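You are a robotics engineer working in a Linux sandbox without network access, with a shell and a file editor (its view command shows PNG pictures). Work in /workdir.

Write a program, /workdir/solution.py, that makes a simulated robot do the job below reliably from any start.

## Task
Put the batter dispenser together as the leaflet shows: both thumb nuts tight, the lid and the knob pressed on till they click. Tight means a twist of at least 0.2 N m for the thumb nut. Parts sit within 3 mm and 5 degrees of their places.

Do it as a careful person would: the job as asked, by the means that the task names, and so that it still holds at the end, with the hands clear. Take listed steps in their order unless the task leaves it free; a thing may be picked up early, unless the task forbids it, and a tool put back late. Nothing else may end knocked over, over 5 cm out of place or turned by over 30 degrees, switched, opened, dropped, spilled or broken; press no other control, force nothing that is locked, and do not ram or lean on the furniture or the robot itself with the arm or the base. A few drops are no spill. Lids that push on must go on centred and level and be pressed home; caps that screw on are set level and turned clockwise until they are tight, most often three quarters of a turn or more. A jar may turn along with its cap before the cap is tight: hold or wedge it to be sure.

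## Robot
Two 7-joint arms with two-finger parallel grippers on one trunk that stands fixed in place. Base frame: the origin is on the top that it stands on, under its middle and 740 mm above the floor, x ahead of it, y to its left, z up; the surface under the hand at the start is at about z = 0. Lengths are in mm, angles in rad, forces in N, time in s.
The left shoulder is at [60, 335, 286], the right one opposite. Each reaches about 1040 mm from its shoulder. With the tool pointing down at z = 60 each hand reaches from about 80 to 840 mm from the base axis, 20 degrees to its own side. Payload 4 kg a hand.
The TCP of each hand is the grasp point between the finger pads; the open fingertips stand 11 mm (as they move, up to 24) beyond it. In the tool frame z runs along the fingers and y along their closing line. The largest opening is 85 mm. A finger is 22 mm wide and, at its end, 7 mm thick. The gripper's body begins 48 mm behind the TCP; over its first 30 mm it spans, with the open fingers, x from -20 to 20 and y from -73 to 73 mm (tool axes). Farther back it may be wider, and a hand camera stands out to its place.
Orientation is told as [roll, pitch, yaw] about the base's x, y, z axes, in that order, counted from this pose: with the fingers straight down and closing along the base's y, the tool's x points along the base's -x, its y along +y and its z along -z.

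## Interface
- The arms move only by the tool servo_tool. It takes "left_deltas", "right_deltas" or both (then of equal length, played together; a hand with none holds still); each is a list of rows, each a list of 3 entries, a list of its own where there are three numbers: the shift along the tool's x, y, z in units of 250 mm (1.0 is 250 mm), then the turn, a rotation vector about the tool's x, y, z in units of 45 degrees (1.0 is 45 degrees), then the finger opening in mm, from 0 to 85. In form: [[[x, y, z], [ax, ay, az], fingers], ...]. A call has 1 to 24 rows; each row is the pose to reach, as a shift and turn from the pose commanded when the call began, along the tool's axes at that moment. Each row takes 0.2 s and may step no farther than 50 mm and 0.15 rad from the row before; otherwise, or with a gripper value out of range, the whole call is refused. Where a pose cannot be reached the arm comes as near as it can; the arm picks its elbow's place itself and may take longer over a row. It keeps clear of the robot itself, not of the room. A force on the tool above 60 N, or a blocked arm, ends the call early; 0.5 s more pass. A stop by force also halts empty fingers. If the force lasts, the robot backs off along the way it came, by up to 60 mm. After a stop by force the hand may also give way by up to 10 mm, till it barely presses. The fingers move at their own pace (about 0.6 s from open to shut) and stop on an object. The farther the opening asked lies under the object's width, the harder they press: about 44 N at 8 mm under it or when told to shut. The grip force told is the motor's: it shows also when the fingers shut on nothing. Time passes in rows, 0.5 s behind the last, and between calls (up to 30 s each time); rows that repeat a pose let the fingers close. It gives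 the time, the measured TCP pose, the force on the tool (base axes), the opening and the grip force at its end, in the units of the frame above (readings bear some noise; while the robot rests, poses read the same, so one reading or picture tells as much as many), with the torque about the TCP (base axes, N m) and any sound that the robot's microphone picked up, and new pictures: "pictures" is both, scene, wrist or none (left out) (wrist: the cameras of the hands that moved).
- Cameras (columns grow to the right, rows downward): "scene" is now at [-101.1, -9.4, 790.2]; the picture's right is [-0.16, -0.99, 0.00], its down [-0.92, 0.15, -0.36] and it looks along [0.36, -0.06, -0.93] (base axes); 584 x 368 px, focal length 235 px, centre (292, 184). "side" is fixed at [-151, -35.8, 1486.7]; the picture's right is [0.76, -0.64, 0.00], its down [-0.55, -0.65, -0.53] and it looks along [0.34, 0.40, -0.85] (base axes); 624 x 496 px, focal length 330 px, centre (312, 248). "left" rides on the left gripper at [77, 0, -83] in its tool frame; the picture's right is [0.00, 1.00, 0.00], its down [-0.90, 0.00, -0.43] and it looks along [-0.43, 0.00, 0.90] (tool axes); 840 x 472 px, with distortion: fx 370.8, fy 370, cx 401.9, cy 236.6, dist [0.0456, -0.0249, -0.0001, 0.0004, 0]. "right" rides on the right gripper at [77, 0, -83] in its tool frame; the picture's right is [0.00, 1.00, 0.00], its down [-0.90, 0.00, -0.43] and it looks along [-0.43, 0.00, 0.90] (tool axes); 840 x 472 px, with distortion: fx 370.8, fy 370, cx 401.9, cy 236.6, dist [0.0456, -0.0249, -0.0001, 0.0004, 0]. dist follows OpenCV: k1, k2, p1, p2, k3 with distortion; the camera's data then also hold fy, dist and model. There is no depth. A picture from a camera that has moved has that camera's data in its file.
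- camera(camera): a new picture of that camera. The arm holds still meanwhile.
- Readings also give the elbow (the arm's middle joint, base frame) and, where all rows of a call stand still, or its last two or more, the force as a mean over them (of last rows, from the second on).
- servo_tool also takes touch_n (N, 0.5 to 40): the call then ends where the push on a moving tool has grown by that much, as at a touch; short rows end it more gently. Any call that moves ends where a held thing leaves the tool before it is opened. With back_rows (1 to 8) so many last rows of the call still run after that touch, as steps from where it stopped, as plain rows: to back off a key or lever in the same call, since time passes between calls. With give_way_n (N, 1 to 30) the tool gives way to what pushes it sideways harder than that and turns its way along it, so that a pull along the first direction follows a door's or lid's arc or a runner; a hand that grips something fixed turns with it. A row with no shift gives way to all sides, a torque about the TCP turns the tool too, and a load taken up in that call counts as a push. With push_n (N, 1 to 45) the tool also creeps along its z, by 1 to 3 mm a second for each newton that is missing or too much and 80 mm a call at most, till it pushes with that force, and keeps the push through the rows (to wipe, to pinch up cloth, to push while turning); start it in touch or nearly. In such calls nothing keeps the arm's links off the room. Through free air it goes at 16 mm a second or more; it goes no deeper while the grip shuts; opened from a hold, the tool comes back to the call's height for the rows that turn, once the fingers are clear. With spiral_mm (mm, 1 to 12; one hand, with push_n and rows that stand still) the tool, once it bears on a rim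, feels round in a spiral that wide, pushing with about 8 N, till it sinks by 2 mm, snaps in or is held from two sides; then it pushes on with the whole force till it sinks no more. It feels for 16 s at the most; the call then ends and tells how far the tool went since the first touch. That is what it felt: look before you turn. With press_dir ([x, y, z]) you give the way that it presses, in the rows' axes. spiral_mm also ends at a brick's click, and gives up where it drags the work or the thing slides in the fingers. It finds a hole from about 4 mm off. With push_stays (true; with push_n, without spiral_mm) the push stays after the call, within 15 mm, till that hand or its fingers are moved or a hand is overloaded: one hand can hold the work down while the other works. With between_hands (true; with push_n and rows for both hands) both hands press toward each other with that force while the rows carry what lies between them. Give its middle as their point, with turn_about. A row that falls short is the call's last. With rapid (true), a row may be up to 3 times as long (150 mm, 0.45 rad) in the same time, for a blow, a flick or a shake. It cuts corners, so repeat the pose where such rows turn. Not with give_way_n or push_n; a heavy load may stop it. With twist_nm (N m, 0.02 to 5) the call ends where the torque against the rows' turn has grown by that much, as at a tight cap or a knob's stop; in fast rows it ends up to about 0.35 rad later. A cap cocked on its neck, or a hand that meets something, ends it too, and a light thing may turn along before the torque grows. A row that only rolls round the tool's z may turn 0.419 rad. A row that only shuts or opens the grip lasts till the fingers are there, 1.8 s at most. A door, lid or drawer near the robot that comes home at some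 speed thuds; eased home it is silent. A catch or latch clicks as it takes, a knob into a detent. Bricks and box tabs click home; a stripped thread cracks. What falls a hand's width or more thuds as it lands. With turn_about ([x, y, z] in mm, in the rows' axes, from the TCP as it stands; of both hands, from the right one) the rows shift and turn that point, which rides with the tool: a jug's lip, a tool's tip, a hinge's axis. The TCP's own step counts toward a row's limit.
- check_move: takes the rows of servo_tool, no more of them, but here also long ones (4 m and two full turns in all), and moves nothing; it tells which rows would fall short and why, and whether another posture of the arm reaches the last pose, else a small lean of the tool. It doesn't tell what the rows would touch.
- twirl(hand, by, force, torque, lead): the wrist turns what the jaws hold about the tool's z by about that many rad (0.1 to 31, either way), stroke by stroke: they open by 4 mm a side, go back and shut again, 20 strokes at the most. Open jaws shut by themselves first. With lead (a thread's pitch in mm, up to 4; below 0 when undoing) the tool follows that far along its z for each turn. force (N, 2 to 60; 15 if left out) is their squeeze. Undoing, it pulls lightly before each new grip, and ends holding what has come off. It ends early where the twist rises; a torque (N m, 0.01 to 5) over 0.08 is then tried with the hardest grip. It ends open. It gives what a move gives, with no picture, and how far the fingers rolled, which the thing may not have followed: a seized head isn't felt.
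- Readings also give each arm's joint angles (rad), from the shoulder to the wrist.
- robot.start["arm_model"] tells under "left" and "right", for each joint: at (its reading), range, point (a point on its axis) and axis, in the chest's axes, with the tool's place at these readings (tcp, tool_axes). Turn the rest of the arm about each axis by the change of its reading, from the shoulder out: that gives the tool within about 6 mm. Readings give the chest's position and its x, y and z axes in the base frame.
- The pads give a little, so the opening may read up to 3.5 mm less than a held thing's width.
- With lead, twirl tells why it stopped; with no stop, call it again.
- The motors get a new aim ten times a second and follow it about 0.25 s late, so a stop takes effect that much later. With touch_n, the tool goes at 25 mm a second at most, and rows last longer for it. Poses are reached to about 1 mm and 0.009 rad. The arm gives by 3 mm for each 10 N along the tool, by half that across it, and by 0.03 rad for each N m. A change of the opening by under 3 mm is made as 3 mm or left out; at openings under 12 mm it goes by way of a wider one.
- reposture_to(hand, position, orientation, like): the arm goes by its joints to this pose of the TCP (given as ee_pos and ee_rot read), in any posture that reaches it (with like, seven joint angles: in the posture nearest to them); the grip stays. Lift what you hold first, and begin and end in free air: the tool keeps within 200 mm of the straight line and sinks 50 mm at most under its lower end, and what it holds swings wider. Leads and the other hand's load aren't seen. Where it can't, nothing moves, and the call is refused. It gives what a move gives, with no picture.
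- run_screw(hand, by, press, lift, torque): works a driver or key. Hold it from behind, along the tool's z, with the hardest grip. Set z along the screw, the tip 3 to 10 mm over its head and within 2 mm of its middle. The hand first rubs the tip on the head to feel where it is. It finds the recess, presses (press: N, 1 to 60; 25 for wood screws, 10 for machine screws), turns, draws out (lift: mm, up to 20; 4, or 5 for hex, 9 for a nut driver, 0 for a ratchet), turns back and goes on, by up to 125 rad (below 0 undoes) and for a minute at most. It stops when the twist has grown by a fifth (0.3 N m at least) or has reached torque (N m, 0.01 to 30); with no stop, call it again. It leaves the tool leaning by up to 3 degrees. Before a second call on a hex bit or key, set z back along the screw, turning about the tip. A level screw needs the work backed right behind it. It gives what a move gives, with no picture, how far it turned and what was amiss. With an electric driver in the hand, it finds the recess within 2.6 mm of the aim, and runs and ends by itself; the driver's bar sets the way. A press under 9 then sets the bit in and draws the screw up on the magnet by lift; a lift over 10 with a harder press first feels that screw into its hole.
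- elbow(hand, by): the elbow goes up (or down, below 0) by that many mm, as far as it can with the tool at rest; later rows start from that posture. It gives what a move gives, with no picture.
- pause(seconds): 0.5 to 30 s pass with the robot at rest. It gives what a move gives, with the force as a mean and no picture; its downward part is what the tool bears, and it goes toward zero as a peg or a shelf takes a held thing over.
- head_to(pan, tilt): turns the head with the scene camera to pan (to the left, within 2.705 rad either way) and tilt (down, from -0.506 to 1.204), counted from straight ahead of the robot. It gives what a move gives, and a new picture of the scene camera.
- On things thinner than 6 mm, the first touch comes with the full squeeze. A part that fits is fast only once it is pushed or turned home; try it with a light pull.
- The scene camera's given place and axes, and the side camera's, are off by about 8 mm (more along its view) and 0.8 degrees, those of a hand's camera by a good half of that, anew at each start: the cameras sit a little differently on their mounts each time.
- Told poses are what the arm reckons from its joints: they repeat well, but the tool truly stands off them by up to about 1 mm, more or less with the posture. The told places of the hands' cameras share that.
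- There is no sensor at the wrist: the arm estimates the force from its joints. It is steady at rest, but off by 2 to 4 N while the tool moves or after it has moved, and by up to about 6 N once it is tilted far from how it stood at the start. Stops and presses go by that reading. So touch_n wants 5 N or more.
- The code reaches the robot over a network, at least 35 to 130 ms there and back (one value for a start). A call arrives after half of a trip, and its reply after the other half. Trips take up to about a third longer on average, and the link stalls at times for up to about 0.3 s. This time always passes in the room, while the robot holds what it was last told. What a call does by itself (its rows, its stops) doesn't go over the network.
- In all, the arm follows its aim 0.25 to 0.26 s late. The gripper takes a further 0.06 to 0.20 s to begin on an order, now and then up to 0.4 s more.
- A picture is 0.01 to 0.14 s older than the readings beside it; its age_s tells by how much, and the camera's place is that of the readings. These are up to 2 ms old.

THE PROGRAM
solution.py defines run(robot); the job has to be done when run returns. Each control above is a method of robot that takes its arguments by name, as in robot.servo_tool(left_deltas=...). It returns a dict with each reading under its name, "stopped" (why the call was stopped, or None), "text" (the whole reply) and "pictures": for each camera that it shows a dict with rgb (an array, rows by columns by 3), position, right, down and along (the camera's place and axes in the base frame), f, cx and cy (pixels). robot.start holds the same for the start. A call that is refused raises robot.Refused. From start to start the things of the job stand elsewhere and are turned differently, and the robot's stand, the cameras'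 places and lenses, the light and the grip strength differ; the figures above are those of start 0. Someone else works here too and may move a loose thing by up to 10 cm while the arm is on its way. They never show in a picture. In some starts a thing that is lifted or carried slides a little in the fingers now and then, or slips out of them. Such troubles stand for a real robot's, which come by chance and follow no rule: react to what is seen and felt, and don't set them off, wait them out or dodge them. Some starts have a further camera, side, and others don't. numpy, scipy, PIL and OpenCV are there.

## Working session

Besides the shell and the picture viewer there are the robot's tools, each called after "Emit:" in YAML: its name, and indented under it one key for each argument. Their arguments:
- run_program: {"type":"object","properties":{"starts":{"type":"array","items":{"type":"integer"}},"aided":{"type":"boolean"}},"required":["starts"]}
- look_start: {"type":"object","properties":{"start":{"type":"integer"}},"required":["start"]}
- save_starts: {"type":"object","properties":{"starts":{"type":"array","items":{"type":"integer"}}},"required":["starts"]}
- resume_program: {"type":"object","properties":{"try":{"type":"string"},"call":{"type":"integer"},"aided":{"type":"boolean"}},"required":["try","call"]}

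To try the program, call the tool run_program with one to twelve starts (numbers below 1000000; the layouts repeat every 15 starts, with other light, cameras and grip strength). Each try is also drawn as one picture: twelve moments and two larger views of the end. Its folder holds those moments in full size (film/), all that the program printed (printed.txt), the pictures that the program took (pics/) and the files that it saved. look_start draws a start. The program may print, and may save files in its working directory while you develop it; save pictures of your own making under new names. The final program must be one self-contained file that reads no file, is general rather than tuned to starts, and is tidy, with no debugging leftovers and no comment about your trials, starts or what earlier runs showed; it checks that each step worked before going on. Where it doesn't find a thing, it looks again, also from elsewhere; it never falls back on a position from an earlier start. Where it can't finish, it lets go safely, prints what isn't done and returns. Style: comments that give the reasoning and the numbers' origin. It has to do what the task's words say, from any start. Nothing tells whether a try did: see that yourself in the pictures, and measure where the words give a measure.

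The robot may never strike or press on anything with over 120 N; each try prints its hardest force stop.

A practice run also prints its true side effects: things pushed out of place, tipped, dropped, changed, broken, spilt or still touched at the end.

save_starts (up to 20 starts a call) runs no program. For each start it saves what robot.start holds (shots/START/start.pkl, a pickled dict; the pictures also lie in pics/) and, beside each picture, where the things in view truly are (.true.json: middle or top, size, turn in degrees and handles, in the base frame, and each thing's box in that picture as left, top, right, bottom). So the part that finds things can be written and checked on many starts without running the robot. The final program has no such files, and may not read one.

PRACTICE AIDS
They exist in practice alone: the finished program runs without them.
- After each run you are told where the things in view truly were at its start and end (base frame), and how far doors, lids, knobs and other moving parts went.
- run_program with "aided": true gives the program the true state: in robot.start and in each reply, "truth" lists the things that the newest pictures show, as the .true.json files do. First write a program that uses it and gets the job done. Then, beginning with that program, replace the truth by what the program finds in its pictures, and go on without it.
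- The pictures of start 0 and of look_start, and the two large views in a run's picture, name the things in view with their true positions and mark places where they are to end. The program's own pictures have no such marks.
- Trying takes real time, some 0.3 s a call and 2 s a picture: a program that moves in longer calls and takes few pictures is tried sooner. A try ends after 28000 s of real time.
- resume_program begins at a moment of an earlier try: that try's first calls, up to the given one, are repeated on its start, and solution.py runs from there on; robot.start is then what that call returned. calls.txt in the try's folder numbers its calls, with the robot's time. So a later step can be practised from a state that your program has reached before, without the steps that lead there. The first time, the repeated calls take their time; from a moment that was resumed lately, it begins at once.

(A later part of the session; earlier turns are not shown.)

```bash
cd /workdir && cat src/45_plan.py src/50_bench.py src/55_hands.py
```

```text
# ---------------------------------------------------------------- planning

class Grip(NamedTuple):
    """How a part is taken. The fingers close along the y axis of one of the places."""
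    tips: float  # height of the fingertips over the part's bottom
    width: float  # between the pads
    opening: float  # on the way in
    ask: float = 0.0  # opening asked for to hold it; only soft parts get less than a full squeeze
    places: tuple = (Pose(),)
    lean: float = 1.1  # the most that the tool may lean when it sets the part in (rad)


GRIPS = {
    "tray": Grip(6, 57, 72, places=(Pose(), at(-25), at(25))),
    "grid": Grip(15.5, 18.8, 33, places=(at(43), at(-43))),
    "bridge": Grip(-4, 54, 70, places=(Pose(), at(z=5))),
    "nut": Grip(5, 25.5, 40, lean=0.0),
    "nozzle": Grip(41, 28, 44),
    # Squashed by less than 8 mm, the ring creeps out of the fingers.
    "ring": Grip(2.5, 42, 56, ask=31, lean=0.1),
    "hopper": Grip(80, 5.3, 24, places=(at(y=41.6), at(y=-41.6))),
    "strainer": Grip(13, 18.7, 34),
    "rod": Grip(112, 7.3, 28),
    "spring": Grip(14, 14.7, 30, ask=11),
    "lid": Grip(14, 29.7, 46),
    "knob": Grip(12, 27.3, 42),
}
LEANS = (0.0, 0.09, 0.2, 0.35, 0.55, 0.8, 1.03, 2.1, 2.35, 2.6)
RELEASE = 9.0  # mm by which the fingers open to let go
FAR = 40.0  # clearances beyond this are all alike
TABLE = Thing("table", Pose(), Shape(Box(3000, 3000, -50, 0)))


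class Plan(NamedTuple):
    """Who takes a part and how: the tool's pose in the part's frame, once that frame is turned
    about its own axis by spin."""
    arm: Arm
    hold: Pose
    spin: float


def holds_on(grip, lean, bites):
    """The tool's poses on a part at this lean to either side, the preferred ones first.

    The fingertips reach a bite (mm) past the place's axis, and keep above the grip's height.
    """
    holds = []
    for place in grip.places:
        for bite in bites:
            for axes in [tool_axes(0, sign * lean) for sign in ((1, -1) if lean else (1,))]:
                contact = UP * (grip.tips + 11 * abs(np.sin(lean)) + 8 * abs(np.cos(lean)))
                back = finger_reach(grip.width) - bite
                holds.append(place * Pose(contact - back * axes[:, 2], axes))
    return holds


def limb(start, end, radius):
    return Round(radius, -radius, np.linalg.norm(end - start) + radius, place=toward(start, end))


def room(arm, joints, things, gap=None):
    """The clearance (mm) at these joint angles: as the hand is, or empty and open by gap."""
    if joints is None:
        return -np.inf
    elbow, wrist, tool = arm.links(joints)
    # Points with the berth that each needs: the hand's body is known less well than the fingers,
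    # and the arm's links are 50 mm thick.
    groups = [(tool.outer(finger_shape(round(gap or arm.gap)).skin(7)), 0),
              (tool.outer(HAND_BODY.skin(16)), 8),
              (np.linspace(elbow, wrist, 10), 60),
              (np.linspace(elbow, (elbow + arm.shoulder) / 2, 6), 60)]
    if arm.load and not gap:
        groups.append(((tool * arm.carry).outer(arm.load.shape.skin(8)), 0))
    points = np.vstack([group for group, _ in groups])
    berth = np.concatenate([np.full(len(group), extra) for group, extra in groups])
    if (points[:, 2] - berth).min() < -1:
        return -np.inf
    least = FAR
    for thing in things:
        near = np.linalg.norm(points - thing.middle, axis=1) < thing.shape.radius + berth + least
        if near.any():
            # The robot's own parts are only roughly measured, so room to them counts half.
            weight = 0.5 if thing.name == "robot" else 1.0
            least = min(least, weight * (thing.distance(points[near]) - berth[near]).min())
    return least


def best_turn(arm, name, pose, hold, gap, things, lift, least=1.0):
    """The turn of the part's frame that leaves the hand most room to come down on it by lift.

    Returns a score, which is below zero if no turn leaves the least room (mm), and the turn.
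    """
    best = (-1.0, 0.0)
    for spin in np.arange(0, 2 * np.pi, np.pi if name in OBLONG else np.pi / 12):
        tool = pose * at(yaw=spin) * hold
        joints = arm.posture(tool)
        if joints is None or tool.R[2, 2] > -0.45:
            continue
        # A wrist in mid range and a bent elbow leave freedom for looking and correcting.
        ease = 3 - 0.5 * abs(joints[6]) - 3 * ramp(joints[3], 0.7, 0.3)
        clear = 20.0
        for height in np.linspace(0, lift, 5):
            clear = min(clear, room(arm, arm.posture(tool.raised(height)), things, gap))
            if clear < least or clear - least + ease < best[0]:
                break
        else:
            best = (clear - least + ease, spin)
    return best


def way_is_clear(arm, start, end, things, margin):
    """Whether the arm keeps this margin while its joints go evenly from start to end."""
    steps = np.linspace(start, end, int(np.abs(end - start).max() / 0.07) + 3)[1:]
    # Every fourth step first, as that finds most obstacles sooner.
    steps = np.vstack([steps[first::4] for first in (2, 0, 1, 3)])
    return all(room(arm, joints, things) >= margin for joints in steps)


def lifted(arm, tool, height, draw):
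    """The tool brought up to this height, and drawn toward a spot well ahead of the shoulder:
    by the share draw, or as far as it takes to be in reach."""
    tool = tool.raised(max(0, height - tool.p[2]))
    ahead = arm.station(-0.3, 420, tool.p[2])
    for share in np.linspace(draw, 1, 16):
        pose = tool.shifted(share * (ahead.p - tool.p))
        if arm.posture(pose) is not None:
            return pose
    return ahead


def route(arm, goal, things, lowest):
    """Joint angles that lead to the goal: up, across by the lowest clear way, and down.

    The way across leaves 30 mm where it can, since a load may slide down by half of that.
    """
    def tops(tool, margin):
        """The stops over one end that are reached from it with room, each with its cost."""
        joints, found = arm.joints if tool is arm.tool else arm.posture(tool), []
        least = min(margin, room(arm, joints, things)) - 3
        for draw in (0, 0.3, 1):
            for height in np.arange(max(lowest, tool.p[2]), max(520, tool.p[2] + 1), 25):
                top = arm.posture(lifted(arm, tool, height, draw))
                if room(arm, top, things + [TABLE]) >= margin:
                    if not way_is_clear(arm, joints, top, things, least):
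                        break
                    found.append((height + 250 * draw, top))
        return found

    for margin in (30, 15, 5) if arm.posture(goal) is not None else ():
        pairs = product(tops(arm.tool, margin), tops(goal, margin))
        for (_, up), (_, over) in sorted(pairs, key=lambda pair: 1.1 * pair[0][0] + pair[1][0]):
            if way_is_clear(arm, up, over, things + [TABLE], margin):
                return [arm.joints, up, over, arm.posture(goal)]
    raise Trouble(f"no clear way for the {arm.side} arm")


# ---------------------------------------------------------------- the robot at its table

# Till the things on the table are known, all the room up to the leaflet's height is taken.
UNKNOWN = Thing("unknown", Pose(), Shape(Box(3000, 3000, 0, 290)))
BODY = Thing("robot", Pose(), TRUNK)
SURVEY_HEIGHT = 370.0
NEAR = 220.0  # moves shorter than this stay within what the hand camera has just shown
ROD_X = 45.0  # where the rod stands along its block
SURE = 0.42  # true fits find a support of 0.5 to 0.9, false ones mostly far less
# Things whose edges are crisp and whose heights are sure, to measure the cameras by.
LANDMARKS = ("stand", "block", "hopper", "lid", "bridge", "strainer", "tray", "grid", "ring")


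class Bench:
    """Both arms, what is known to stand on the table, and the ways of getting about and looking."""

    def __init__(self, robot):
        self.robot = robot
        self.arms = [Arm(robot, "left"), Arm(robot, "right")]
        self.things = [UNKNOWN]
        self.table = None
        self.busy = None  # the arm that is out of its parking place
        self.tuned = []  # the arms whose cameras have been measured closely

    def others(self, *skipped):
        """All things but these and what is being carried."""
        skipped += tuple(arm.load for arm in self.arms)
        return [thing for thing in self.things if thing not in skipped]

    def obstacles(self, arm, *skipped):
        """What the arm has to keep off, given that the other arm is parked."""
        other = self.arms[1 - self.arms.index(arm)]
        elbow, wrist, tool = other.links(other.posture(self.parking(other)))
        limbs = Shape(limb(other.shoulder, elbow, 55), limb(elbow, wrist, 55),
                      limb(wrist, tool.p, 80))
        return self.others(*skipped) + [BODY, Thing("robot", Pose(), limbs)]

    @staticmethod
    def parking(arm):
        return arm.station(1.3, 390, 380)

    def use(self, arm):
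        """Only one arm is over the table at a time."""
        if self.busy not in (None, arm):
            self.travel(self.busy, self.parking(self.busy))
        self.busy = arm

    def travel(self, arm, goal):
        """Cross the table. A load is carried low, so that it can't fall far; an empty hand keeps
        over all loose things, since someone may have moved them."""
        lowest = 0.0
        if not arm.load and apart(arm.tool, goal) > NEAR:
            lowest = max([0] + [thing.top for thing in self.others() if thing.loose]) + 50
        stops = route(arm, goal, self.obstacles(arm), lowest)
        for start, end in zip(stops, stops[1:]):
            # Wide swings go in pieces, as each has to keep near its own straight line.
            for joints in np.linspace(start, end, int(abs(end[0] - start[0]) / 1.2) + 2)[1:]:
                if np.abs(joints - arm.joints).max() > 0.03:
                    arm.swing_to(joints)

    def approach(self, arm, goal):
        """Get to where a short straight move to the goal is free."""
        start, end, things = arm.joints, arm.posture(goal), self.obstacles(arm)
        if end is None:
            raise Trouble(f"the {arm.side} arm can't reach")
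        margin = min(22 if arm.load else 12, room(arm, start, things), room(arm, end, things)) - 2
        if not (apart(arm.tool, goal) < NEAR and np.abs(end - start).max() < 0.8
                and way_is_clear(arm, start, end, things, margin)):
            self.travel(arm, goal)

    def look(self, arm, tool):
        self.approach(arm, tool)
        return arm.view_from(tool)

    def outlook(self, arm, tool, thing):
        """The share of the thing's edges that the hand camera would have from this pose."""
        camera = tool * CAMERA
        points, _ = thing.shape.edges(thing.pose.inner(camera.p), thing.shape.radius / 3)
        points = thing.pose.outer(points)
        x, y, z = camera.inner(points).T
        shown = (np.abs(x) < z) & (np.abs(y) < 0.57 * z)
        blinds = self.others() + [Thing("fingers", tool, finger_shape(round(arm.gap)))]
        blinds += [arm.load.placed(tool * arm.carry)] if arm.load else []
        return in_sight(camera.p, points[shown], blinds).sum() / len(points)

    def open_up(self):
        """Lift both hands over the leaflet's height and park them, which clears the head's view."""
        for arm in self.arms:
            arm.line_to(arm.tool.raised(max(0, SURVEY_HEIGHT - arm.tool.p[2])))
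        for arm in sorted(self.arms, key=lambda arm: -arm.tool.p[1] * arm.mirror):
            self.travel(arm, self.parking(arm))
        self.table = table_outline(View(self.robot.head_to(pan=0.0, tilt=1.2)["pictures"]["scene"]))

    def survey(self, area, twist=0.0):
        """Hand-camera views from above that show each spot of the area at least twice.

        twist (rad) turns all the stations, so that a second survey looks from elsewhere.
        """
        cells = grid_of(*[np.arange(low, high, 30.0)
                          for low, high in zip(area.min(0), area.max(0))], [0.0])
        cells = cells[(inside(area, cells) > 0) & (inside(self.table, cells) > 0)]
        options = []
        for arm in self.arms:
            obstacles = self.obstacles(arm)
            for swing in np.arange(-1.9, 1.4, 0.3) + twist:
                for radius, lean in ((300, 0.3), (450, 0), (540, 0.3), (700, 0.7)):
                    tool = arm.station(swing, radius, SURVEY_HEIGHT + 30 * lean, lean)
                    if room(arm, arm.posture(tool), obstacles) > 25:
                        options.append((arm, swing, tool, self.coverage(tool, cells)))
        wanted, chosen = np.full(len(cells), 2), []
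        while options:
            gains = [wanted[covered].sum() for *_, covered in options]
            if max(gains) < min(20, len(cells) / 4):
                break
            chosen.append(options.pop(np.argmax(gains)))
            wanted = np.maximum(wanted - chosen[-1][3], 0)
        views = []
        for arm, _, tool, _ in sorted(chosen, key=lambda c: (c[0] is not self.busy, c[0].side, -c[1])):
            self.use(arm)
            views.append(self.look(arm, tool))
        return views

    def coverage(self, tool, cells):
        """Which cells the hand camera has from this pose: near, and above the fingers' image."""
        camera = tool * CAMERA
        x, y, z = camera.inner(cells).T
        covered = ((np.abs(x) < 0.9 * z) & (y > -0.52 * z) & (y < 0.15 * z)
                   & (np.linalg.norm(cells - camera.p, axis=1) < 620))
        blinds = [thing for thing in self.things if thing.name == "leaflet"]
        covered[covered] = in_sight(camera.p, cells[covered], blinds + [BODY])
        return covered

    def named(self, name):
        return [thing for thing in self.things if thing.name == name]

    def discover(self, name, views, area):
        """Add the named thing, as the views show it in area, to the known ones."""
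        others = self.others(UNKNOWN)
        sure, pose = 0.0, None
        if name != "rod":
            rest = at(z=14 if name == "bridge" else 0)
            sure, pose = find(Thing(name), [rest], views, self.table, area, others)
        # The rod is too thin to show from above. It stands in the block, at one end or the other.
        for block in self.named("block") if name == "rod" else ():
            for end in (block.pose, block.pose * at(yaw=np.pi)):
                rod = Thing(name, end * at(ROD_X))
                support = judge(rod, views, others, 8)
                if support > sure:
                    sure, pose, block.pose = support, rod.pose, end
        if sure < SURE:
            return None
        self.things.append(Thing(name, pose))
        if name == "bridge":
            self.things.insert(0, Thing("rest", pose.raised(-14)))
        return self.things[-1]

    def take_stock(self):
        """Find everything. Large things come first: what they cover is left out for the rest."""
        missing = ["stand", "leaflet", "block", "hopper", "lid", "bridge", "strainer", "tray",
                   "grid", "nozzle", "ring", "knob", "nut", "nut", "rod", "spring"]
        views = []
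        for twist in (0.0, 0.15, 0.07):
            views += self.survey(self.table, twist)
            missing = [name for name in missing if not self.discover(name, views, self.table)]
            known = [thing for thing in self.things if thing is not UNKNOWN]
            calibrate(self.arms, [thing for thing in known if thing.name in LANDMARKS], views,
                      known, (8, 8, 6, 6, 4, 4, 3, 2, 2))
            for thing in known:
                if thing.name not in LANDMARKS + ("rest",):
                    judge(thing, views, self.others(thing, UNKNOWN), 6)
            if not missing:
                break
        if "leaflet" in missing or "stand" in missing:
            raise Trouble(f"not found: {', '.join(missing)}")
        self.things.remove(UNKNOWN)

    def tune_camera(self, arm):
        """Find the camera's mount closely, from pictures of the stand with the hand rolled round.

        The arm's own errors hardly change over such small moves, so all disagreement is the mount's.
        """
        stand, views = self.named("stand")[0], []
        obstacles = self.obstacles(arm)
        way = heading(stand.pose.p - arm.shoulder) + np.pi
        top = max(thing.top for thing in self.things if apart(thing.pose, stand.pose) < 100)
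        self.use(arm)
        for roll, across, rise in ((-2.3, 0, 0), (-0.8, 70, 0), (-0.8, -70, 100),
                                   (0.8, 70, 100), (0.8, -70, 0), (2.3, 0, 0)):
            middle = stand.pose.p + about_z(way + roll) @ (0, across, top + 70 + rise)
            tools = [Pose(middle + UP * extra, tool_axes(way + roll)) for extra in (0, 50, 100)]
            tools = [tool for tool in tools if room(arm, arm.posture(tool), obstacles) > 20]
            views += [self.look(arm, tool) for tool in tools[:1]]
        calibrate([arm], [thing for thing in self.things if thing.name in LANDMARKS], views,
                  self.things, (6, 6, 4, 4, 3, 3, 2, 2, 2))
        self.tuned.append(arm)


# ---------------------------------------------------------------- handling loose parts

TOUCH = 7.0  # N: safely above the 4 N by which the force reading errs in motion
GUARD = 12.0  # N: ends a move on which nothing should be met
# Level tops on which a dropped part can come to lie: their length, width and height.
FLOORS = {"stand": (208, 128, 15.7), "grid": (100, 48, 14), "bridge": (200, 54, 8),
          "block": (140, 60, 30), "lid": (90, 90, 11), "leaflet": (420, 193, 3)}


class Handler(Bench):
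    """Picks parts up, puts them down and finds them again."""

    def __init__(self, robot):
        super().__init__(robot)
        self.lost = {}  # where each part that went missing was last known

    def plan(self, part, goal, rise, most_lean=np.pi):
        """The best way to carry the part to goal, coming down on that by rise; None if none."""
        grip, best = GRIPS[part.name], (-np.inf, None)
        # A part that lies on its side leaves the fingers less depth.
        bites = (8,) if part.pose.tilt < 0.2 else (8, 3, -2)
        for lean in (lean for lean in LEANS if lean <= most_lean):
            for arm in self.arms:
                things = self.obstacles(arm, part)
                for rank, hold in enumerate(holds_on(grip, lean, bites)):
                    take, spin = best_turn(arm, part.name, part.pose, hold, grip.opening, things, 70)
                    if take < 0:
                        continue
                    put, _ = best_turn(arm, part.name, goal, hold, grip.width + RELEASE, things, rise)
                    # Room at the part counts most, as the neighbours' places are less sure.
                    score = (min(take, 12) + 0.3 * (take + put) - 14 * lean - 0.5 * rank
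                             + 2 * (arm is self.busy))
                    if put >= 0 and score > best[0]:
                        best = (score, Plan(arm, hold, spin))
            if best[0] > 22 - 14 * lean:
                break
        return best[1]

    def facing(self, arm, goal, rise, least):
        """The turn about its own axis with which the load is best set down at goal; None if
        none leaves the hand the least room."""
        gap = GRIPS[arm.load.name].width + RELEASE
        score, spin = best_turn(arm, arm.load.name, goal, arm.carry.inverse(), gap,
                                self.obstacles(arm), rise, least)
        return at(yaw=spin) if score >= 0 else None

    def free_spots(self, part, rest=Pose()):
        """Bare spots on the table, those on the way from the part to the stand first."""
        stand = self.named("stand")[0]
        spots = grid_of(*[np.arange(low, high, 25.0)
                          for low, high in zip(self.table.min(0), self.table.max(0))], [5.0])
        berth = np.hypot(*rest.outer(part.shape.corners)[:, :2].T).max() + 30
        free = inside(self.table, spots) > berth + 20
        for thing in self.others(part) + [BODY]:
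            free &= thing.distance(spots) > berth
        spots = [at(x, y, 0, part.pose.yaw) * rest for x, y, _ in spots[free]]
        return sorted(spots, key=lambda spot: 2 * apart(spot, stand.pose) + apart(spot, part.pose))

    def forget(self, thing):
        self.lost[thing.name] = thing.middle
        self.things.remove(thing)

    def confirm(self, part, views, reach):
        """Fit a part that is taken to lie within reach (mm) of its known pose."""
        twin, spin = copy(part), 0 if is_round(part.name, part.pose) else reach / 100
        if fit_either(twin, views, self.others(part), (reach, reach, 0.7, 0, 0, spin),
                      np.array([1, 1, 1, 0.03, 0.03, 0.02]) * max(reach, 6)) < SURE:
            self.forget(part)
            raise Trouble(f"the {part.name} isn't where it was")
        part.pose = twin.pose

    def check_load(self, arm, view):
        """Measure how the part sits in the fingers. One that slides sinks and swivels on the pads."""
        if arm.load.name == "ring":  # squashed out of shape; the grip force tells that it is there
            return
        pads = Pose(arm.tool.outer((0, 0, finger_reach(arm.gap) - 8)), about_z(arm.tool.yaw))
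        twin = copy(arm.load)
        if fit_either(twin, [view], [], (0.3, 0.2, 1, 0.003, 0.005, 0.004),
                      (1.5, 0.4, 18, 0.01, 0.2, 0.01), pads) < 0.3:
            raise Trouble(f"the {twin.name} doesn't sit in the fingers as it should")
        arm.load.pose = twin.pose
        arm.hold(arm.load)

    def look_round(self, arm, tool, thing):
        """Views of the thing from either side of the pose, past the fingers and their load.
        Two sides also tell the height of what they show."""
        obstacles, views = self.obstacles(arm), []
        nearer = 1 if tool.inner(arm.tool.p)[1] > 0 else -1
        for side in (nearer, -nearer):
            best = (0.0, tool)
            for back, across, rise in grid_of((-20, 15, 50), (45, 75, 105), (0, 35, 70)):
                pose = tool.shifted(about_z(tool.yaw) @ (back, side * across, rise))
                # Near views measure best.
                worth = self.outlook(arm, pose, thing) * (1 - (rise + across) / 350)
                if worth > best[0] and room(arm, arm.posture(pose), obstacles) > (22 if arm.load else 10):
                    best = (worth, pose)
            views.append(self.look(arm, best[1]))
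            if arm.load:
                self.check_load(arm, views[-1])
        return views

    def take(self, part, plan):
        """Close the fingers on the part, after a last look that it is still there."""
        arm, grip = plan.arm, GRIPS[part.name]
        part.pose = part.pose * at(yaw=plan.spin)

        def tool_at(height):
            return (part.pose * plan.hold).raised(height)

        # From this height over its grip the fingers pass over the part.
        hover = max(part.top + 15 - tool_at(0).outer((0, 0, 24))[2], 35)
        self.use(arm)
        arm.jaws(grip.opening)
        before, views = part.pose, self.look_round(arm, tool_at(hover + 30), part)
        self.confirm(part, views, 8)
        if np.linalg.norm(part.pose.p - before.p) > 10 or abs(part.pose.tilt - before.tilt) > 0.1:
            raise Trouble(f"the {part.name} lies otherwise than planned for")
        views.append(self.look(arm, tool_at(hover)))
        if fit(copy(part), views[-1:], self.others(part), (1, 1, 1, 0, 0, 0)) < 0.3:
            raise Trouble(f"the {part.name} has just been moved")
        self.confirm(part, views, 1.5)
        arm.settle_at(tool_at(hover), within=1.0)
        arm.settle_at(tool_at(0), step=5, touch_n=GUARD)
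        arm.jaws(grip.ask)
        if not (grip.ask or grip.width) - 3 < arm.gap < grip.width + 3 or arm.squeeze < 1:
            raise Trouble(f"the fingers missed the {part.name}")
        # The fingers have drawn the part into their middle and squared it up.
        part.pose = arm.tool * plan.hold.inverse()
        arm.hold(part)

    def rise_clear(self, arm):
        """Go straight up till the fingers and their load are over whatever stands round them."""
        low = min([arm.tool.outer((0, 0, 24))[2] - 8] + ([arm.load.bottom] if arm.load else []))
        column = np.linspace(arm.tool.p * (1, 1, 0), arm.tool.p, 30)
        top = max([0] + [thing.top for thing in self.others()
                         if thing.name != "leaflet" and thing.distance(column).min() < 45])
        arm.line_to(arm.tool.raised(max(top + 15 - low, 20)), step=8)

    def let_go(self, arm):
        part, arm.load = arm.load, None
        arm.jaws(round(GRIPS[part.name].width + RELEASE))
        self.rise_clear(arm)

    def put_down(self, arm, spots=None):
        """Stand the load on the first of the spots that leaves the hand room, or on any free one."""
        part = arm.load
        for spot in spots or self.free_spots(part):
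            facing = self.facing(arm, spot, 60, 0 if spots else 8)
            if facing:
                self.travel(arm, arm.tool_for(spot.raised(60) * facing))
                arm.line_to(arm.tool_for(spot.raised(-2) * facing), step=3, touch_n=TOUCH)
                self.let_go(arm)
                part.pose = spot * facing
                return
        raise Trouble(f"no room to put the {part.name} down")

    def hunt(self, name):
        """Find a part that has been dropped or moved: near its last place, then anywhere."""
        near, views = self.lost.get(name, self.named("stand")[0].middle), []
        for twist, area in ((0.0, disc(near, 150)), (0.15, disc(near, 300)), (0.07, self.table),
                            (0.22, disc(near, 200))):
            views += self.survey(area, twist)
            if name in ("rod", "bridge") and self.find_with_holder(name, views, area):
                return
            others = self.others()
            finds = [find(Thing(name), rests_of(name), views, self.table, area, others)]
            for floor in others if finds[0][0] < SURE + 0.1 else ():
                if floor.name in FLOORS and inside(area, [floor.middle])[0] > -60:
                    length, width, height = FLOORS[floor.name]
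                    top = floor.pose.outer(Box(length, width, 0, height).corners()[:4])
                    rests = [rest.raised(top[0, 2]) for rest in rests_of(name)]
                    finds.append(find(Thing(name), rests, views, self.table, top[:, :2], others, floor))
            sure, pose = max(finds, key=lambda found: found[0])
            if sure >= SURE:
                self.things.append(Thing(name, pose))
                return
        raise Stuck(f"the {name} isn't to be found")

    def find_with_holder(self, name, views, area):
        """Look for the rod in its block or the bridge on its rest, which may have been moved too."""
        holders = self.named("block" if name == "rod" else "rest")
        self.things = [thing for thing in self.things if thing not in holders]
        if name == "rod" and not self.discover("block", views, area):
            self.things += holders
        found = self.discover(name, views, area)
        if name == "bridge" and not found:
            self.things += holders
        return found
```

```bash
cd /workdir && cat src/60_job.py dev/main.py dev/rec.py dev/resume.py dev/d.sh dev/show.py dev/sub.py dev/dry.py dev/dry.sh dev/lib.py
```

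```text
# ---------------------------------------------------------------- the job

class Step(NamedTuple):
    """One picture of the leaflet. Heights are of the part's bottom over the base's bottom."""
    part: str
    base: str  # the thing by which the part is lined up
    seat: float  # where it comes to rest
    entry: float  # where it can first touch what is built
    slack: float = 2.0  # how far over its seat it may stand when merely set in
    x: float = 0.0


STEPS = (
    Step("tray", "stand", 15.7, 18.5),
    Step("grid", "tray", 4, 18),
    Step("bridge", "stand", 78, 94.6),
    # A nut stands on the first turn of its thread, 7.5 mm over the bridge.
    *[Step("nut", "bridge", 8, 16.6, slack=9, x=x) for x in (-STUD_X, STUD_X)],
    Step("nozzle", "bridge", -18, 8),
    Step("ring", "nozzle", 36, 60, slack=26),  # it is let go on the spigot's tip
    Step("hopper", "nozzle", 44, 60),
    Step("strainer", "hopper", 50, 100),
    Step("rod", "hopper", 2, 78),
    Step("spring", "rod", 81.3, 144),
    # The lid and the knob stand on their catches. The lid meets the rod before the hopper.
    Step("lid", "hopper", 93, 146, slack=5),
    Step("knob", "lid", 41, 53, slack=5),
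)
NUT_TWIST = 0.3  # N m: half as much again as the 0.2 that counts as tight
THREAD_PITCH = 1.25  # mm: a nut sinks 7.5 mm in six turns
# Where else to try when a part stands on the rim of its seat, in mm along the hand's x and y.
# The closest fits leave 0.5 mm of play, and the pictures tell x less well than y.
FEELERS = ((0, 0), (0.7, 0), (-0.7, 0), (0.35, 0.6), (-0.35, -0.6), (-0.35, 0.6), (0.35, -0.6),
           (1.4, 0), (-1.4, 0), (0, 1.3), (0, -1.3), (2.2, 0), (-2.2, 0))


class Shifted(Trouble):
    """What is built doesn't stand where it did."""


class Job(Handler):
    """Builds the dispenser, one step of the leaflet after the other."""

    def __init__(self, robot):
        super().__init__(robot)
        self.built = []

    def seat_of(self, step, height=None):
        base = self.named(step.base)[0]
        return base.pose * at(step.x, 0, step.seat if height is None else height)

    def clear_height(self, step):
        """The height, counted as in the step, at which a part passes over all that is built."""
        top = max(thing.top for thing in self.built + self.named("stand"))
        return top + 25 - self.named(step.base)[0].pose.p[2]

    def in_seat(self, step, part, slack):
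        """Whether the part is within the job's 3 mm and 5 degrees of its seat, or slack over it."""
        off = self.seat_of(step).inverse() * part.pose
        askew = max(off.tilt, abs(wrap(off.yaw, np.pi)) if part.name in OBLONG else 0)
        return np.hypot(*off.p[:2]) < 3 and -3 < off.p[2] < slack and askew < np.radians(5)

    # -------- fetching

    def bring_nearer(self, part, step):
        """Move a part that no grip takes straight to its seat: stand it where one does, or, if
        it is upside down, lay it on its side first."""
        rise = self.clear_height(step) - step.seat
        for rest in rests_of(part.name):
            if rest.tilt < max(part.pose.tilt - 0.5, 0.1):
                for spot in self.free_spots(part, rest)[:60:4]:
                    start, part.pose = part.pose, spot
                    onward = rest.tilt > 0.1 or self.plan(part, self.seat_of(step), rise, 0.0)
                    part.pose = start
                    plan = onward and self.plan(part, spot, 60)
                    if plan:
                        self.take(part, plan)
                        self.rise_clear(plan.arm)
                        return self.put_down(plan.arm, spots=[spot])
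        raise Trouble(f"no grip reaches the {part.name}")

    def fetch(self, step):
        """Get the step's part into a hand that can set it in."""
        for _ in range(4):
            if not any(thing.loose for thing in self.named(step.part)):
                self.hunt(step.part)
            part = min((thing for thing in self.named(step.part) if thing.loose),
                       key=lambda thing: np.linalg.norm(thing.pose.p - self.seat_of(step).p))
            rise = self.clear_height(step) - step.seat
            plan = self.plan(part, self.seat_of(step), rise, GRIPS[part.name].lean)
            if plan:
                if plan.arm not in self.tuned:
                    self.tune_camera(plan.arm)
                return self.take(part, plan)
            self.bring_nearer(part, step)
        raise Trouble(f"no grip takes the {step.part} to its seat")

    # -------- setting in

    def sight_base(self, step, views):
        """The base's pose as these views show it. Its level place is kept for later steps."""
        base = self.named(step.base)[0]
        twin = copy(base)
        spin, tilt = 0.03 * (base.name in OBLONG), 0.02 * (base.name == "rod")
        if fit(twin, views, self.others(base), (4, 4, 0.5, tilt, tilt, spin)) < SURE:
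            raise Shifted(f"the {base.name} isn't where it was")
        base.pose = Pose((*twin.pose.p[:2], base.pose.p[2]), twin.pose.R)
        return twin.pose

    def set_in(self, step, arm):
        """Lower the held part into its seat, lined up by the pictures and checked by the depth."""
        part, clear = arm.load, self.clear_height(step)
        base = self.named(step.base)[0].pose
        # The grip was planned with room to spare, and the fingers are drawn on the thick side.
        facing = self.facing(arm, self.seat_of(step), clear - step.seat, -2)
        if not facing:
            raise Trouble(f"the hand has no room to set the {part.name} in")

        def tool_at(height, feeler=(0, 0)):
            pose = base * at(step.x, 0, height) * facing
            return arm.tool_for(pose.shifted(about_z(arm.tool.yaw) @ (*feeler, 0)))

        def height():
            return base.inner(part.pose.p)[2]

        views = self.look_round(arm, tool_at(clear), self.named(step.base)[0])
        base = self.sight_base(step, views)
        if np.pi - tool_at(clear).tilt > GRIPS[part.name].lean + 0.05:
            raise Trouble(f"the {part.name} has swivelled in the fingers")
        self.approach(arm, tool_at(clear))
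        arm.settle_at(tool_at(clear), within=1.5)
        arm.settle_at(tool_at(step.entry + 5), within=1.5, step=5, touch_n=GUARD)
        view = arm.view_from(arm.tool)
        self.check_load(arm, view)
        base = self.sight_base(step, views + [view])
        if part.name == "ring":
            # Too narrow for the spigot while squashed, it drops on as the fingers open.
            return arm.settle_at(tool_at(step.entry + 0.5))
        rim, feeler, untried = step.entry, FEELERS[0], list(FEELERS[1:])
        while True:
            arm.settle_at(tool_at(rim + 3, feeler))
            if not arm.line_to(tool_at(rim - 4, feeler), step=1.5, touch_n=TOUCH)["stopped"]:
                arm.line_to(tool_at(step.seat - 3, feeler), step=3, touch_n=TOUCH)
            if height() < step.seat + step.slack:
                return
            if height() < rim - 5:  # past one rim and on the next
                untried = [offset for offset in FEELERS if offset != feeler]
            if not untried:
                raise Trouble(f"the {part.name} doesn't go in")
            rim = height()
            arm.line_to(arm.tool.raised(3))
            self.check_load(arm, arm.view_from(arm.tool))
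            feeler = untried.pop(0)

    def tighten(self, step, arm):
        """Run the nut down its stud till the twist tells that it is tight."""
        nut, start, arm.load = arm.load, arm.tool, None
        # A call makes 2.6 turns, and six bring the nut home.
        for _ in range(4):
            arm.read(self.robot.twirl(hand=arm.side, by=31.0, force=15, torque=NUT_TWIST,
                                      lead=THREAD_PITCH))
            if arm.stopped:
                break
        tight, arm.asked = "torque asked" in (arm.stopped or ""), arm.gap
        nut.pose = self.seat_of(step, step.seat if tight else step.seat + 4)
        self.rise_clear(arm)
        arm.line_to(Pose(arm.tool.p, start.R))
        if not tight:
            raise Trouble("the nut didn't come tight")

    def press(self, arm):
        """Push the held part down, harder each time, till it clicks; catches take at 13 to 18 N."""
        for force in (20, 28, 36):
            arm.line_to(arm.tool.raised(-14), step=1.5, touch_n=force)
            if arm.clicked:
                return
        raise Trouble(f"the {arm.load.name} didn't click")

    def push_ring_home(self, step, arm):
        """Push the ring down its spigot with the fingertips, which just pass the spigot."""
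        gap = 31.0
        arm.jaws(gap)

        def tool_at(height):
            return Pose(self.seat_of(step, height + 8 + finger_reach(gap)).p, tool_axes(arm.tool.yaw))

        arm.settle_at(tool_at(step.entry + 2))
        arm.line_to(tool_at(step.seat - 3), step=2, touch_n=GUARD)
        self.rise_clear(arm)

    def check_seated(self, step, part, arm):
        """See that the part stands in its seat, and count it as built if so."""
        seat = self.seat_of(step)
        part.pose = at(*seat.p, part.pose.yaw)
        views = self.look_round(arm, Pose(arm.tool.p + UP * 10, tool_axes(arm.tool.yaw)), part)
        self.confirm(part, views, 3)
        if not self.in_seat(step, part, 3):
            raise Trouble(f"the {part.name} isn't seated")
        part.pose = at(*part.pose.p[:2], seat.p[2], part.pose.yaw)
        part.loose = False
        self.built.append(part)

    def do(self, step):
        if not self.busy.load:
            self.fetch(step)
        arm, part = self.busy, self.busy.load
        arm.clicked = False
        if not self.in_seat(step, part, step.slack):
            self.rise_clear(arm)
            self.set_in(step, arm)
        if part.name == "nut":
            self.tighten(step, arm)
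        else:
            if part.name in ("lid", "knob"):
                self.press(arm)
            self.let_go(arm)
        if part.name == "ring":
            self.push_ring_home(step, arm)
        self.check_seated(step, part, arm)

    # -------- trouble

    def find_stand_again(self):
        """Look for the stand with all that is built on it, and see that the last part still sits."""
        members = self.named("stand") + self.built
        old, area = members[0].pose, disc(members[0].pose.p, 130)
        sure, pose = find(Thing("stand", shape=joined(members)), [Pose()], self.survey(area),
                          self.table, area, self.others(*members))
        if sure < SURE:
            raise Trouble("the stand isn't to be found")
        # Its two ends are alike, so it is taken to have turned the least.
        motion = at(*pose.p, old.yaw + wrap(pose.yaw - old.yaw, np.pi)) * old.inverse()
        for thing in members:
            thing.pose = motion * thing.pose

    def recover(self, step, trouble):
        """After trouble, get the hand empty and clear, so that the step can begin anew."""
        arm, part = self.busy, self.busy.load
        if isinstance(trouble, Slipped):
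            arm.load = None
            if apart(part.pose, self.seat_of(step)) < 4:
                part.pose = at(*self.seat_of(step).p, part.pose.yaw)
            else:
                self.forget(part)
        if not arm.load:
            arm.jaws(min(max(round(arm.gap + RELEASE), 30), 85))
        self.rise_clear(arm)
        if arm.load:
            self.put_down(arm)
        if isinstance(trouble, Shifted):
            self.find_stand_again()

    def persevere(self, step):
        """Do the step, beginning anew after each trouble."""
        trouble = None
        for _ in range(8):
            try:
                if trouble:
                    print(f"{step.part}: {trouble}; trying again")
                    self.recover(step, trouble)
                return self.do(step)
            except Trouble as error:
                trouble = error
        raise trouble
RESUME=None; SKIP=()
def versus(thing):
    T=[t for t in REC.truth if TRUE_NAMES.get(t['name'])==thing.name]
    if not T: return ''
    t=min(T,key=lambda t:np.linalg.norm(thing.middle-t['centre']))
    return 'err %s%s'%(np.round(thing.middle-t['centre'],1),' truetilt %s'%t['tilt'] if t['tilt'] else '')
_fit=fit
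def fit(thing,views,others,spread,frame=None):
    before=thing.pose; m=thing.middle; s=_fit(thing,views,others,spread,frame); f=sys._getframe(1); caller=f.f_code.co_name
    if caller=='fit_either': fit.last=fit.last[-1:]+[s]
    elif caller!='judge': report(caller,thing,views,'%.2f'%s,before,m,frame)
    return s
fit.last=[]
def report(caller,thing,views,s,before,m,frame):
    axes=frame.R if frame else np.eye(3)
    diag('   [%d] %s %s x%d sup %s moved %s %s at %s %s %s'%(REC.n,caller,thing.name,len(views),s,np.round((thing.middle-m)@axes,1),np.round(np.degrees(rotvec_of(thing.pose.R@before.R.T))@axes,1),np.round(thing.pose.p,1),'tilt %.1f'%np.degrees(thing.pose.tilt) if thing.pose.tilt>.01 else '',versus(thing)))
_either=fit_either
def fit_either(thing,views,others,a,b,frame=None):
    before=thing.pose; m=thing.middle; s=_either(thing,views,others,a,b,frame)
    report(sys._getframe(1).f_code.co_name,thing,views,'%.2f/%.2f'%tuple(fit.last),before,m,frame); return s
_find=find
def find(t,*a,**k):
    o=_find(t,*a,**k); diag('   [%d] find'%REC.n,t.name,round(o[0],2),o[1] and np.round(o[1].p),o[1] and round(np.degrees(o[1].tilt)),a[5].name if len(a)>5 else ''); return o
def traced(cls,name,after=None):
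    f=getattr(cls,name)
    def g(self,*a,**k):
        REC.tag=name
        try: o=f(self,*a,**k)
        except Trouble as e: diag('   [%d] %s raised %s: %s'%(REC.n,name,type(e).__name__,e)); raise
        if after: after(self,o,*a)
        return o
    setattr(cls,name,g)
traced(Job,'take',lambda s,o,part,plan:diag('   [%d] took'%REC.n,part.name,plan.arm.side,'lean',round(np.degrees(np.pi-plan.hold.tilt)),'gap',plan.arm.gap))
traced(Job,'tune_camera',lambda s,o,arm:diag('   mount',arm.side,np.round(arm.mount[:3],2),np.round(arm.mount[3:]*1000,1)))
traced(Job,'take_stock',lambda s,o:[diag('   mount',a.side,np.round(a.mount[:3],2),np.round(a.mount[3:]*1000,1)) for a in s.arms])
traced(Job,'set_in',lambda s,o,step,arm:diag('   [%d] set in, over seat by'%REC.n,np.round(s.seat_of(step).inner(arm.load.pose.p),1)))
for n in('tighten','press','check_seated','hunt','recover'): traced(Job,n)
_do=Job.do
def do(self,step):
    diag('== step',STEPS.index(step),step.part,'call',REC.n,'t',round(REC.last['t']),'real',round(time.time()-T0))
    if not any(a.load for a in self.arms): pickle.dump((STEPS.index(step),state_of(self)),open('ck_%d.pkl'%REC.n,'wb'))
    return _do(self,step)
Job.do=do
def run(robot):
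    global REC,T0
    REC=Recorder(robot); T0=time.time(); np.set_printoptions(suppress=True,precision=2,linewidth=200)
    job=REC.job=Job(REC); first=0
    try:
        if RESUME:
            first,st,REC.n=RESUME; restore(job,st)
        else:
            job.open_up(); job.take_stock()
        for step in STEPS[first:]:
            if step.part not in SKIP: job.persevere(step)
        job.travel(job.busy,job.parking(job.busy))
        print('ALL DONE')
    except Exception as e:
        diag(traceback.format_exc()); print('FAILED after',len(job.built),repr(e))
    print('real',round(time.time()-T0),'cpu',round(time.process_time())); REC.save()


# ---- development recorder
import pickle, time, traceback, sys, base64
DIAG=open('diag.txt','w')
def diag(*a): print(*a,file=DIAG,flush=True)
TRUE_NAMES={'dispenser stand':'stand','drip tray':'tray','drip grid':'grid','bridge plate':'bridge','nozzle':'nozzle','seal ring':'ring','hopper':'hopper','strainer':'strainer','valve rod':'rod','spring':'spring','thumb nut':'nut','hopper lid':'lid','lift knob':'knob','leaflet':'leaflet','drying block':'block','wooden rest':'rest'}
class Recorder:
    def __init__(s, robot):
        s._r=robot; s.start=robot.start; s.Refused=robot.Refused; s.log=[]; s.n=0; s.last=dict(robot.start); s.truth=[]; s.tag=''
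    def __getattr__(s,name):
        f=getattr(s._r,name)
        def call(**kw):
            s.n+=1
            d=f(**kw)
            if d.get('pictures'): s.truth=d.get('truth') or []
            s.last.update({k:v for k,v in d.items() if k not in('pictures','truth')})
            side='left' if 'left_deltas' in kw or kw.get('hand')=='left' else 'right'
            for l in d['text'].split('\n'):
                if not l.startswith(('t:','left_','right_','chest','head pan','left joints','right joints','truth')) and l.strip():
                    diag('   [%d] NOTE'%s.n,l.split('; the commanded')[0][:200],'| z',d[side+'_ee_pos'][2],'F',d[side+'_contact_force'],'M',d[side+'_moment'],'gap',d[side+'_finger_gap'])
            for cam,p in (d.get('pictures') or {}).items():
                q=dict(p); q['png']=cv2.imencode('.png',q.pop('rgb'))[1]
                job=s.__dict__.get('job')
                s.log.append(dict(n=s.n,cam=cam,pic=q,truth=d.get('truth'),tag=s.tag,state=job and state_of(job),read={k:v for k,v in s.last.items() if k not in('pictures','text','arm_model','truth')}))
            return d
        return call
    def save(s): pickle.dump(s.log,open('log.pkl','wb'))
def state_of(job):
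    T=[t for t in job.things if t is not UNKNOWN]
    return dict(things=[(t.name,t.pose.p.tolist(),t.pose.R.tolist(),t.loose) for t in T],built=[T.index(t) for t in job.built if t in T],table=None if job.table is None else job.table.tolist(),
        mounts={a.side:a.mount.tolist() for a in job.arms},tuned=[a.side for a in job.tuned],busy=job.busy and job.busy.side,load={a.side:T.index(a.load) for a in job.arms if a.load in T})
def restore(job,st):
    job.things=[]
    for n,p,R,l in st['things']:
        job.things.append(Thing(n,Pose(p,R))); job.things[-1].loose=l
    job.built=[job.things[i] for i in st['built']]; job.table=np.array(st['table'])
    for a in job.arms:
        a.mount[:]=st['mounts'][a.side]
        if a.side in st['tuned']: job.tuned.append(a)
        if a.side==st['busy']: job.busy=a
import sys,pickle,glob,subprocess
run,n=sys.argv[1],int(sys.argv[2])
first,st=pickle.load(open(glob.glob(f'/workdir/runs/{run}*/ck_{n}.pkl')[0],'rb'))
subprocess.run('sh /workdir/dev/build.sh dev/rec.py dev/main.py',shell=True)
open('/workdir/solution.py','a').write(f'\nRESUME={(first,st,n)!r}\n')
# d.sh run from-pattern [lines]
cat /workdir/runs/$1*/diag.txt | sed -n "/$2/,\$p" | grep -v '^ *File\|^ *[~^]\+$\|^    [a-z]\|strokes:' | sed 's/  */ /g; s/the force on the tool changed by as much as was asked/touch/; s/stopped in row \([0-9]*\) ([a-z]* hand)/r\1/; s/\[ /[/g; s/-0\. /0 /g; s/\. / /g; s/\.\]/]/g; s/ M \[[^]]*\]//' | cut -c1-170 | head -${3:-60}
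# show.py run n1 n2 ... : the logged pictures of those calls, with the program's model of that moment drawn in
exec(open('/workdir/dev/lib.py').read())
L=log(sys.argv[1]); ims=[]; sc=float(__import__('os').environ.get('SC',.75))
for k,e in enumerate(L):
    if str(e['n']) in sys.argv[2:]:
        st=e['state']; v=entry_view(e,{k:np.array(m) for k,m in st['mounts'].items()})
        T=[Thing(n,Pose(p,R)) for n,p,R,l in st['things']]
        im=draw(v,T if not __import__('os').environ.get('RAW') else [],1 if sc<=1 else 2,mask=False); f=sc if sc<=1 else sc/2; im=cv2.resize(im,None,fx=f,fy=f,interpolation=cv2.INTER_AREA); cv2.putText(im,str(e['n']),(5,20),0,.6,(0,0,255),2); ims.append(im)
sheet(ims,min(len(ims),int(1900/840/sc)))
def sub(f,a,b):
    import glob
    f=glob.glob(f'/workdir/src/{f}*')[0] if f[0].isdigit() else f
    s=open(f).read(); assert s.count(a)>=1,(f,a); open(f,'w').write(s.replace(a,b))
def between(f,a,b,new):
    "replace from marker a up to (not including) marker b"
    import glob
    f=glob.glob(f'/workdir/src/{f}*')[0] if f[0].isdigit() else f
    s=open(f).read(); i=s.index(a); j=s.index(b,i) if b else len(s); open(f,'w').write(s[:i]+new+s[j:])
exec(open('/workdir/dev/lib.py').read()); exec(open('/workdir/dev/kin.py').read())
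src=open('/workdir/dev/layouts.py').read().split('\n',1)[1].split("if __name__")[0]; exec(src)
View=lambda *a:None
def full_layout(n):
    T=layout(n); N=[t.name for t in T]; g=lambda k:T[N.index(k)]
    if 'rest' not in N: T.append(Thing('rest',g('bridge').pose.raised(-14)))
    if 'block' not in N: T.append(Thing('block',g('rod').pose*at(-45)))
    if 'leaflet' not in N: T.append(Thing('leaflet',at(172,52,0,np.radians(89))))
    if 'spring' not in N: T.append(Thing('spring',g('block').pose*at(-30,-80)))
    return T
class Dry(Job):
    def confirm(s,*a): pass
    def check_load(s,a,v): pass
    def sight_base(s,a,v): return s.named(a.base)[0].pose
    def tighten(s,a,b): s.let_go(b)
    def press(s,a): pass
    def travel(s,arm,goal):
        global route
        r0=route
        def r(*a):
            o=r0(*a)
            if arm.load: s.note.append('^%d'%(arm.links(o[1])[2]*arm.carry).p[2])
            return o
        route=r
        try: super().travel(arm,goal)
        finally: route=r0
    def take(s,part,plan):
        s.note.append('%s:%s%s'%(part.name[:3],plan.arm.side[0],round(np.degrees(np.pi-plan.hold.tilt)) or '')); s.robot.width=GRIPS[part.name].width
        return super().take(part,plan)
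    def let_go(s,a): s.robot.width=0; super().let_go(a)
def fit(*a,**k): return 1
def calibrate(*a): pass
class K2(Kin):
    width=0
    def servo_tool(s,**kw):
        d=super().servo_tool(**kw); k='left' if 'left_deltas' in kw else 'right'
        if not s.d[k+'_finger_gap']>s.width: d[k+'_finger_gap']=s.d[k+'_finger_gap']=s.width
        d[k+'_grip_force']=s.d[k+'_grip_force']=40
        return d
for n in map(int,sys.argv[1:]):
    r=K2(n); b=Dry(r); b.note=[]; t=time.time()
    table_outline=lambda v:disc(np.array([380,0.]),600)
    b.open_up(); b.things=full_layout(n); b.busy=b.arms[0]
    for st in STEPS:
        try: b.do(st)
        except Trouble as e:
            b.note.append('FAIL %s %s'%(st.part,e)); break
    print(n,' '.join(b.note),r.swings,round(r.path),'%.0fs'%(time.time()-t),flush=True)
cd /workdir; (OMP_NUM_THREADS=1 python dev/dry.py 0 1 2 3 4 5 6 7 > /tmp/a.txt 2>&1 & OMP_NUM_THREADS=1 python dev/dry.py 8 9 10 11 12 13 14 > /tmp/b.txt 2>&1; wait); cat /tmp/a.txt /tmp/b.txt | cut -c1-330
import pickle,glob,sys,time,types
def load(*names):
    return ''.join(open(f).read() for f in sorted(glob.glob('/workdir/src/*.py')) if not names or f.split('/')[-1][:2] in names)
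exec(load())
np.set_printoptions(suppress=True,precision=2,linewidth=200)
NAMES={'dispenser stand':'stand','drip tray':'tray','drip grid':'grid','bridge plate':'bridge','nozzle':'nozzle','seal ring':'ring','hopper':'hopper','strainer':'strainer','valve rod':'rod','spring':'spring','thumb nut':'nut','hopper lid':'lid','lift knob':'knob','leaflet':'leaflet','drying block':'block','wooden rest':'rest'}
class FakeRobot:
    Refused=Exception
    def __init__(s,start): s.start=start
def fake_arm(read,side,mount):
    read=dict(read); read.setdefault('text',''); read.setdefault('stopped',None)
    a=Arm(FakeRobot(read),side); a.mount=mount; return a
def entry_view(e,mounts):
    p=dict(e['pic'])
    if 'png' in p: p['rgb']=cv2.imdecode(p['png'],1)
    v=View(p,fake_arm(e['read'],e['cam'],mounts[e['cam']]) if e['cam'] in('left','right') else None); v.entry=e; v.rgb=p['rgb']; return v
def newmounts(): return {'left':np.zeros(6),'right':np.zeros(6)}
def log(run): return pickle.load(open(glob.glob(f'/workdir/runs/{run}*/log.pkl')[0],'rb'))
def true_things(truth):
    out=[]
    for t in truth or []:
        if t['name'] in NAMES and t['tilt']<3:
            out.append(Thing(NAMES[t['name']],at(t['centre'][0],t['centre'][1],t['foot_top_z'][0],np.radians(t['yaw']))))
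    return out
def shot_views(n):
    import json
    s=pickle.load(open(f'/workdir/shots/{n}/start.pkl','rb')); out=[]
    for cam in('left','right','scene'):
        d=json.load(open(f'/workdir/shots/{n}/pics/000_{cam}.true.json')); d=d if isinstance(d,list) else d['things']
        out.append(entry_view(dict(pic=s['pictures'][cam],cam=cam,read=s,truth=d),newmounts()))
    return out
def draw(v,things,sc=2,c=None,half=None,mask=True,hidden=()):
    im=np.clip((v.tone**2-8)[...,::-1]*1.25,0,255).astype(np.uint8)
    if mask:
        cs,_=cv2.findContours((v.free>0.5).astype(np.uint8),cv2.RETR_LIST,cv2.CHAIN_APPROX_NONE); cv2.drawContours(im,cs,-1,(255,0,255),1)
    im=cv2.resize(im,None,fx=sc,fy=sc,interpolation=cv2.INTER_CUBIC)
    for t in things:
        P,T=t.shape.edges(t.pose.inner(v.camera.p),max(1.5,np.linalg.norm(t.middle-v.camera.p)/80)); P=t.pose.outer(P); P=P[v.shows(P,list(things)+list(hidden))]
        for u in v.project(P): cv2.circle(im,tuple(np.round((u+.5)*sc-.5).astype(int)),1,(0,255,255),-1)
    if c is not None:
        u=v.project(np.array(c,float))*sc; im=cv2.getRectSubPix(im,(2*half,2*half),(float(u[0]),float(u[1])))
    return im
def sheet(ims,cols,f='/workdir/pics/m.png'):
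    h=max(i.shape[0] for i in ims); w=max(i.shape[1] for i in ims)
    ims=[cv2.copyMakeBorder(i,0,h-i.shape[0],0,w-i.shape[1],0) for i in ims]
    while len(ims)%cols: ims.append(ims[0]*0)
    cv2.imwrite(f,np.vstack([np.hstack(ims[r:r+cols]) for r in range(0,len(ims),cols)]))
def refine(views,poses,make,x0,others=lambda v:[],reaches=(3,3,2,2,2,2),prior=0.3):
    x=np.array(x0,float)
    for w in reaches:
        A=np.eye(len(x))*prior; b=prior*(np.array(x0)-x)
        for v,po in zip(views,poses):
            t=Thing('x',po,make(x)); e=Edges(v,t,others(v))
            if e.share<0.2: continue
            eye=po.inner(v.camera.p); sp=max(4*e.pixel,t.shape.radius/40); P=t.shape.edges(eye,sp)[0]
            idx=np.array([np.abs(P-q).sum(1).argmin() for q in e.points]); miss,wt=e.peaks(w); J=[]
            for k in range(len(x)):
                for eps in(1e-4,-1e-4):
                    y=x.copy(); y[k]+=eps; Q=make(y).edges(eye,sp)[0]
                    if len(Q)==len(P): break
                J.append((((Q-P)[idx]@po.R.T)*e.by_thing[:,:3]).sum(1)/eps if len(Q)==len(P) else 0*miss)
            J=np.array(J).T; A+=J.T*wt@J; b+=J.T@(wt*miss)
        x+=np.linalg.solve(A,b)
    return x
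```

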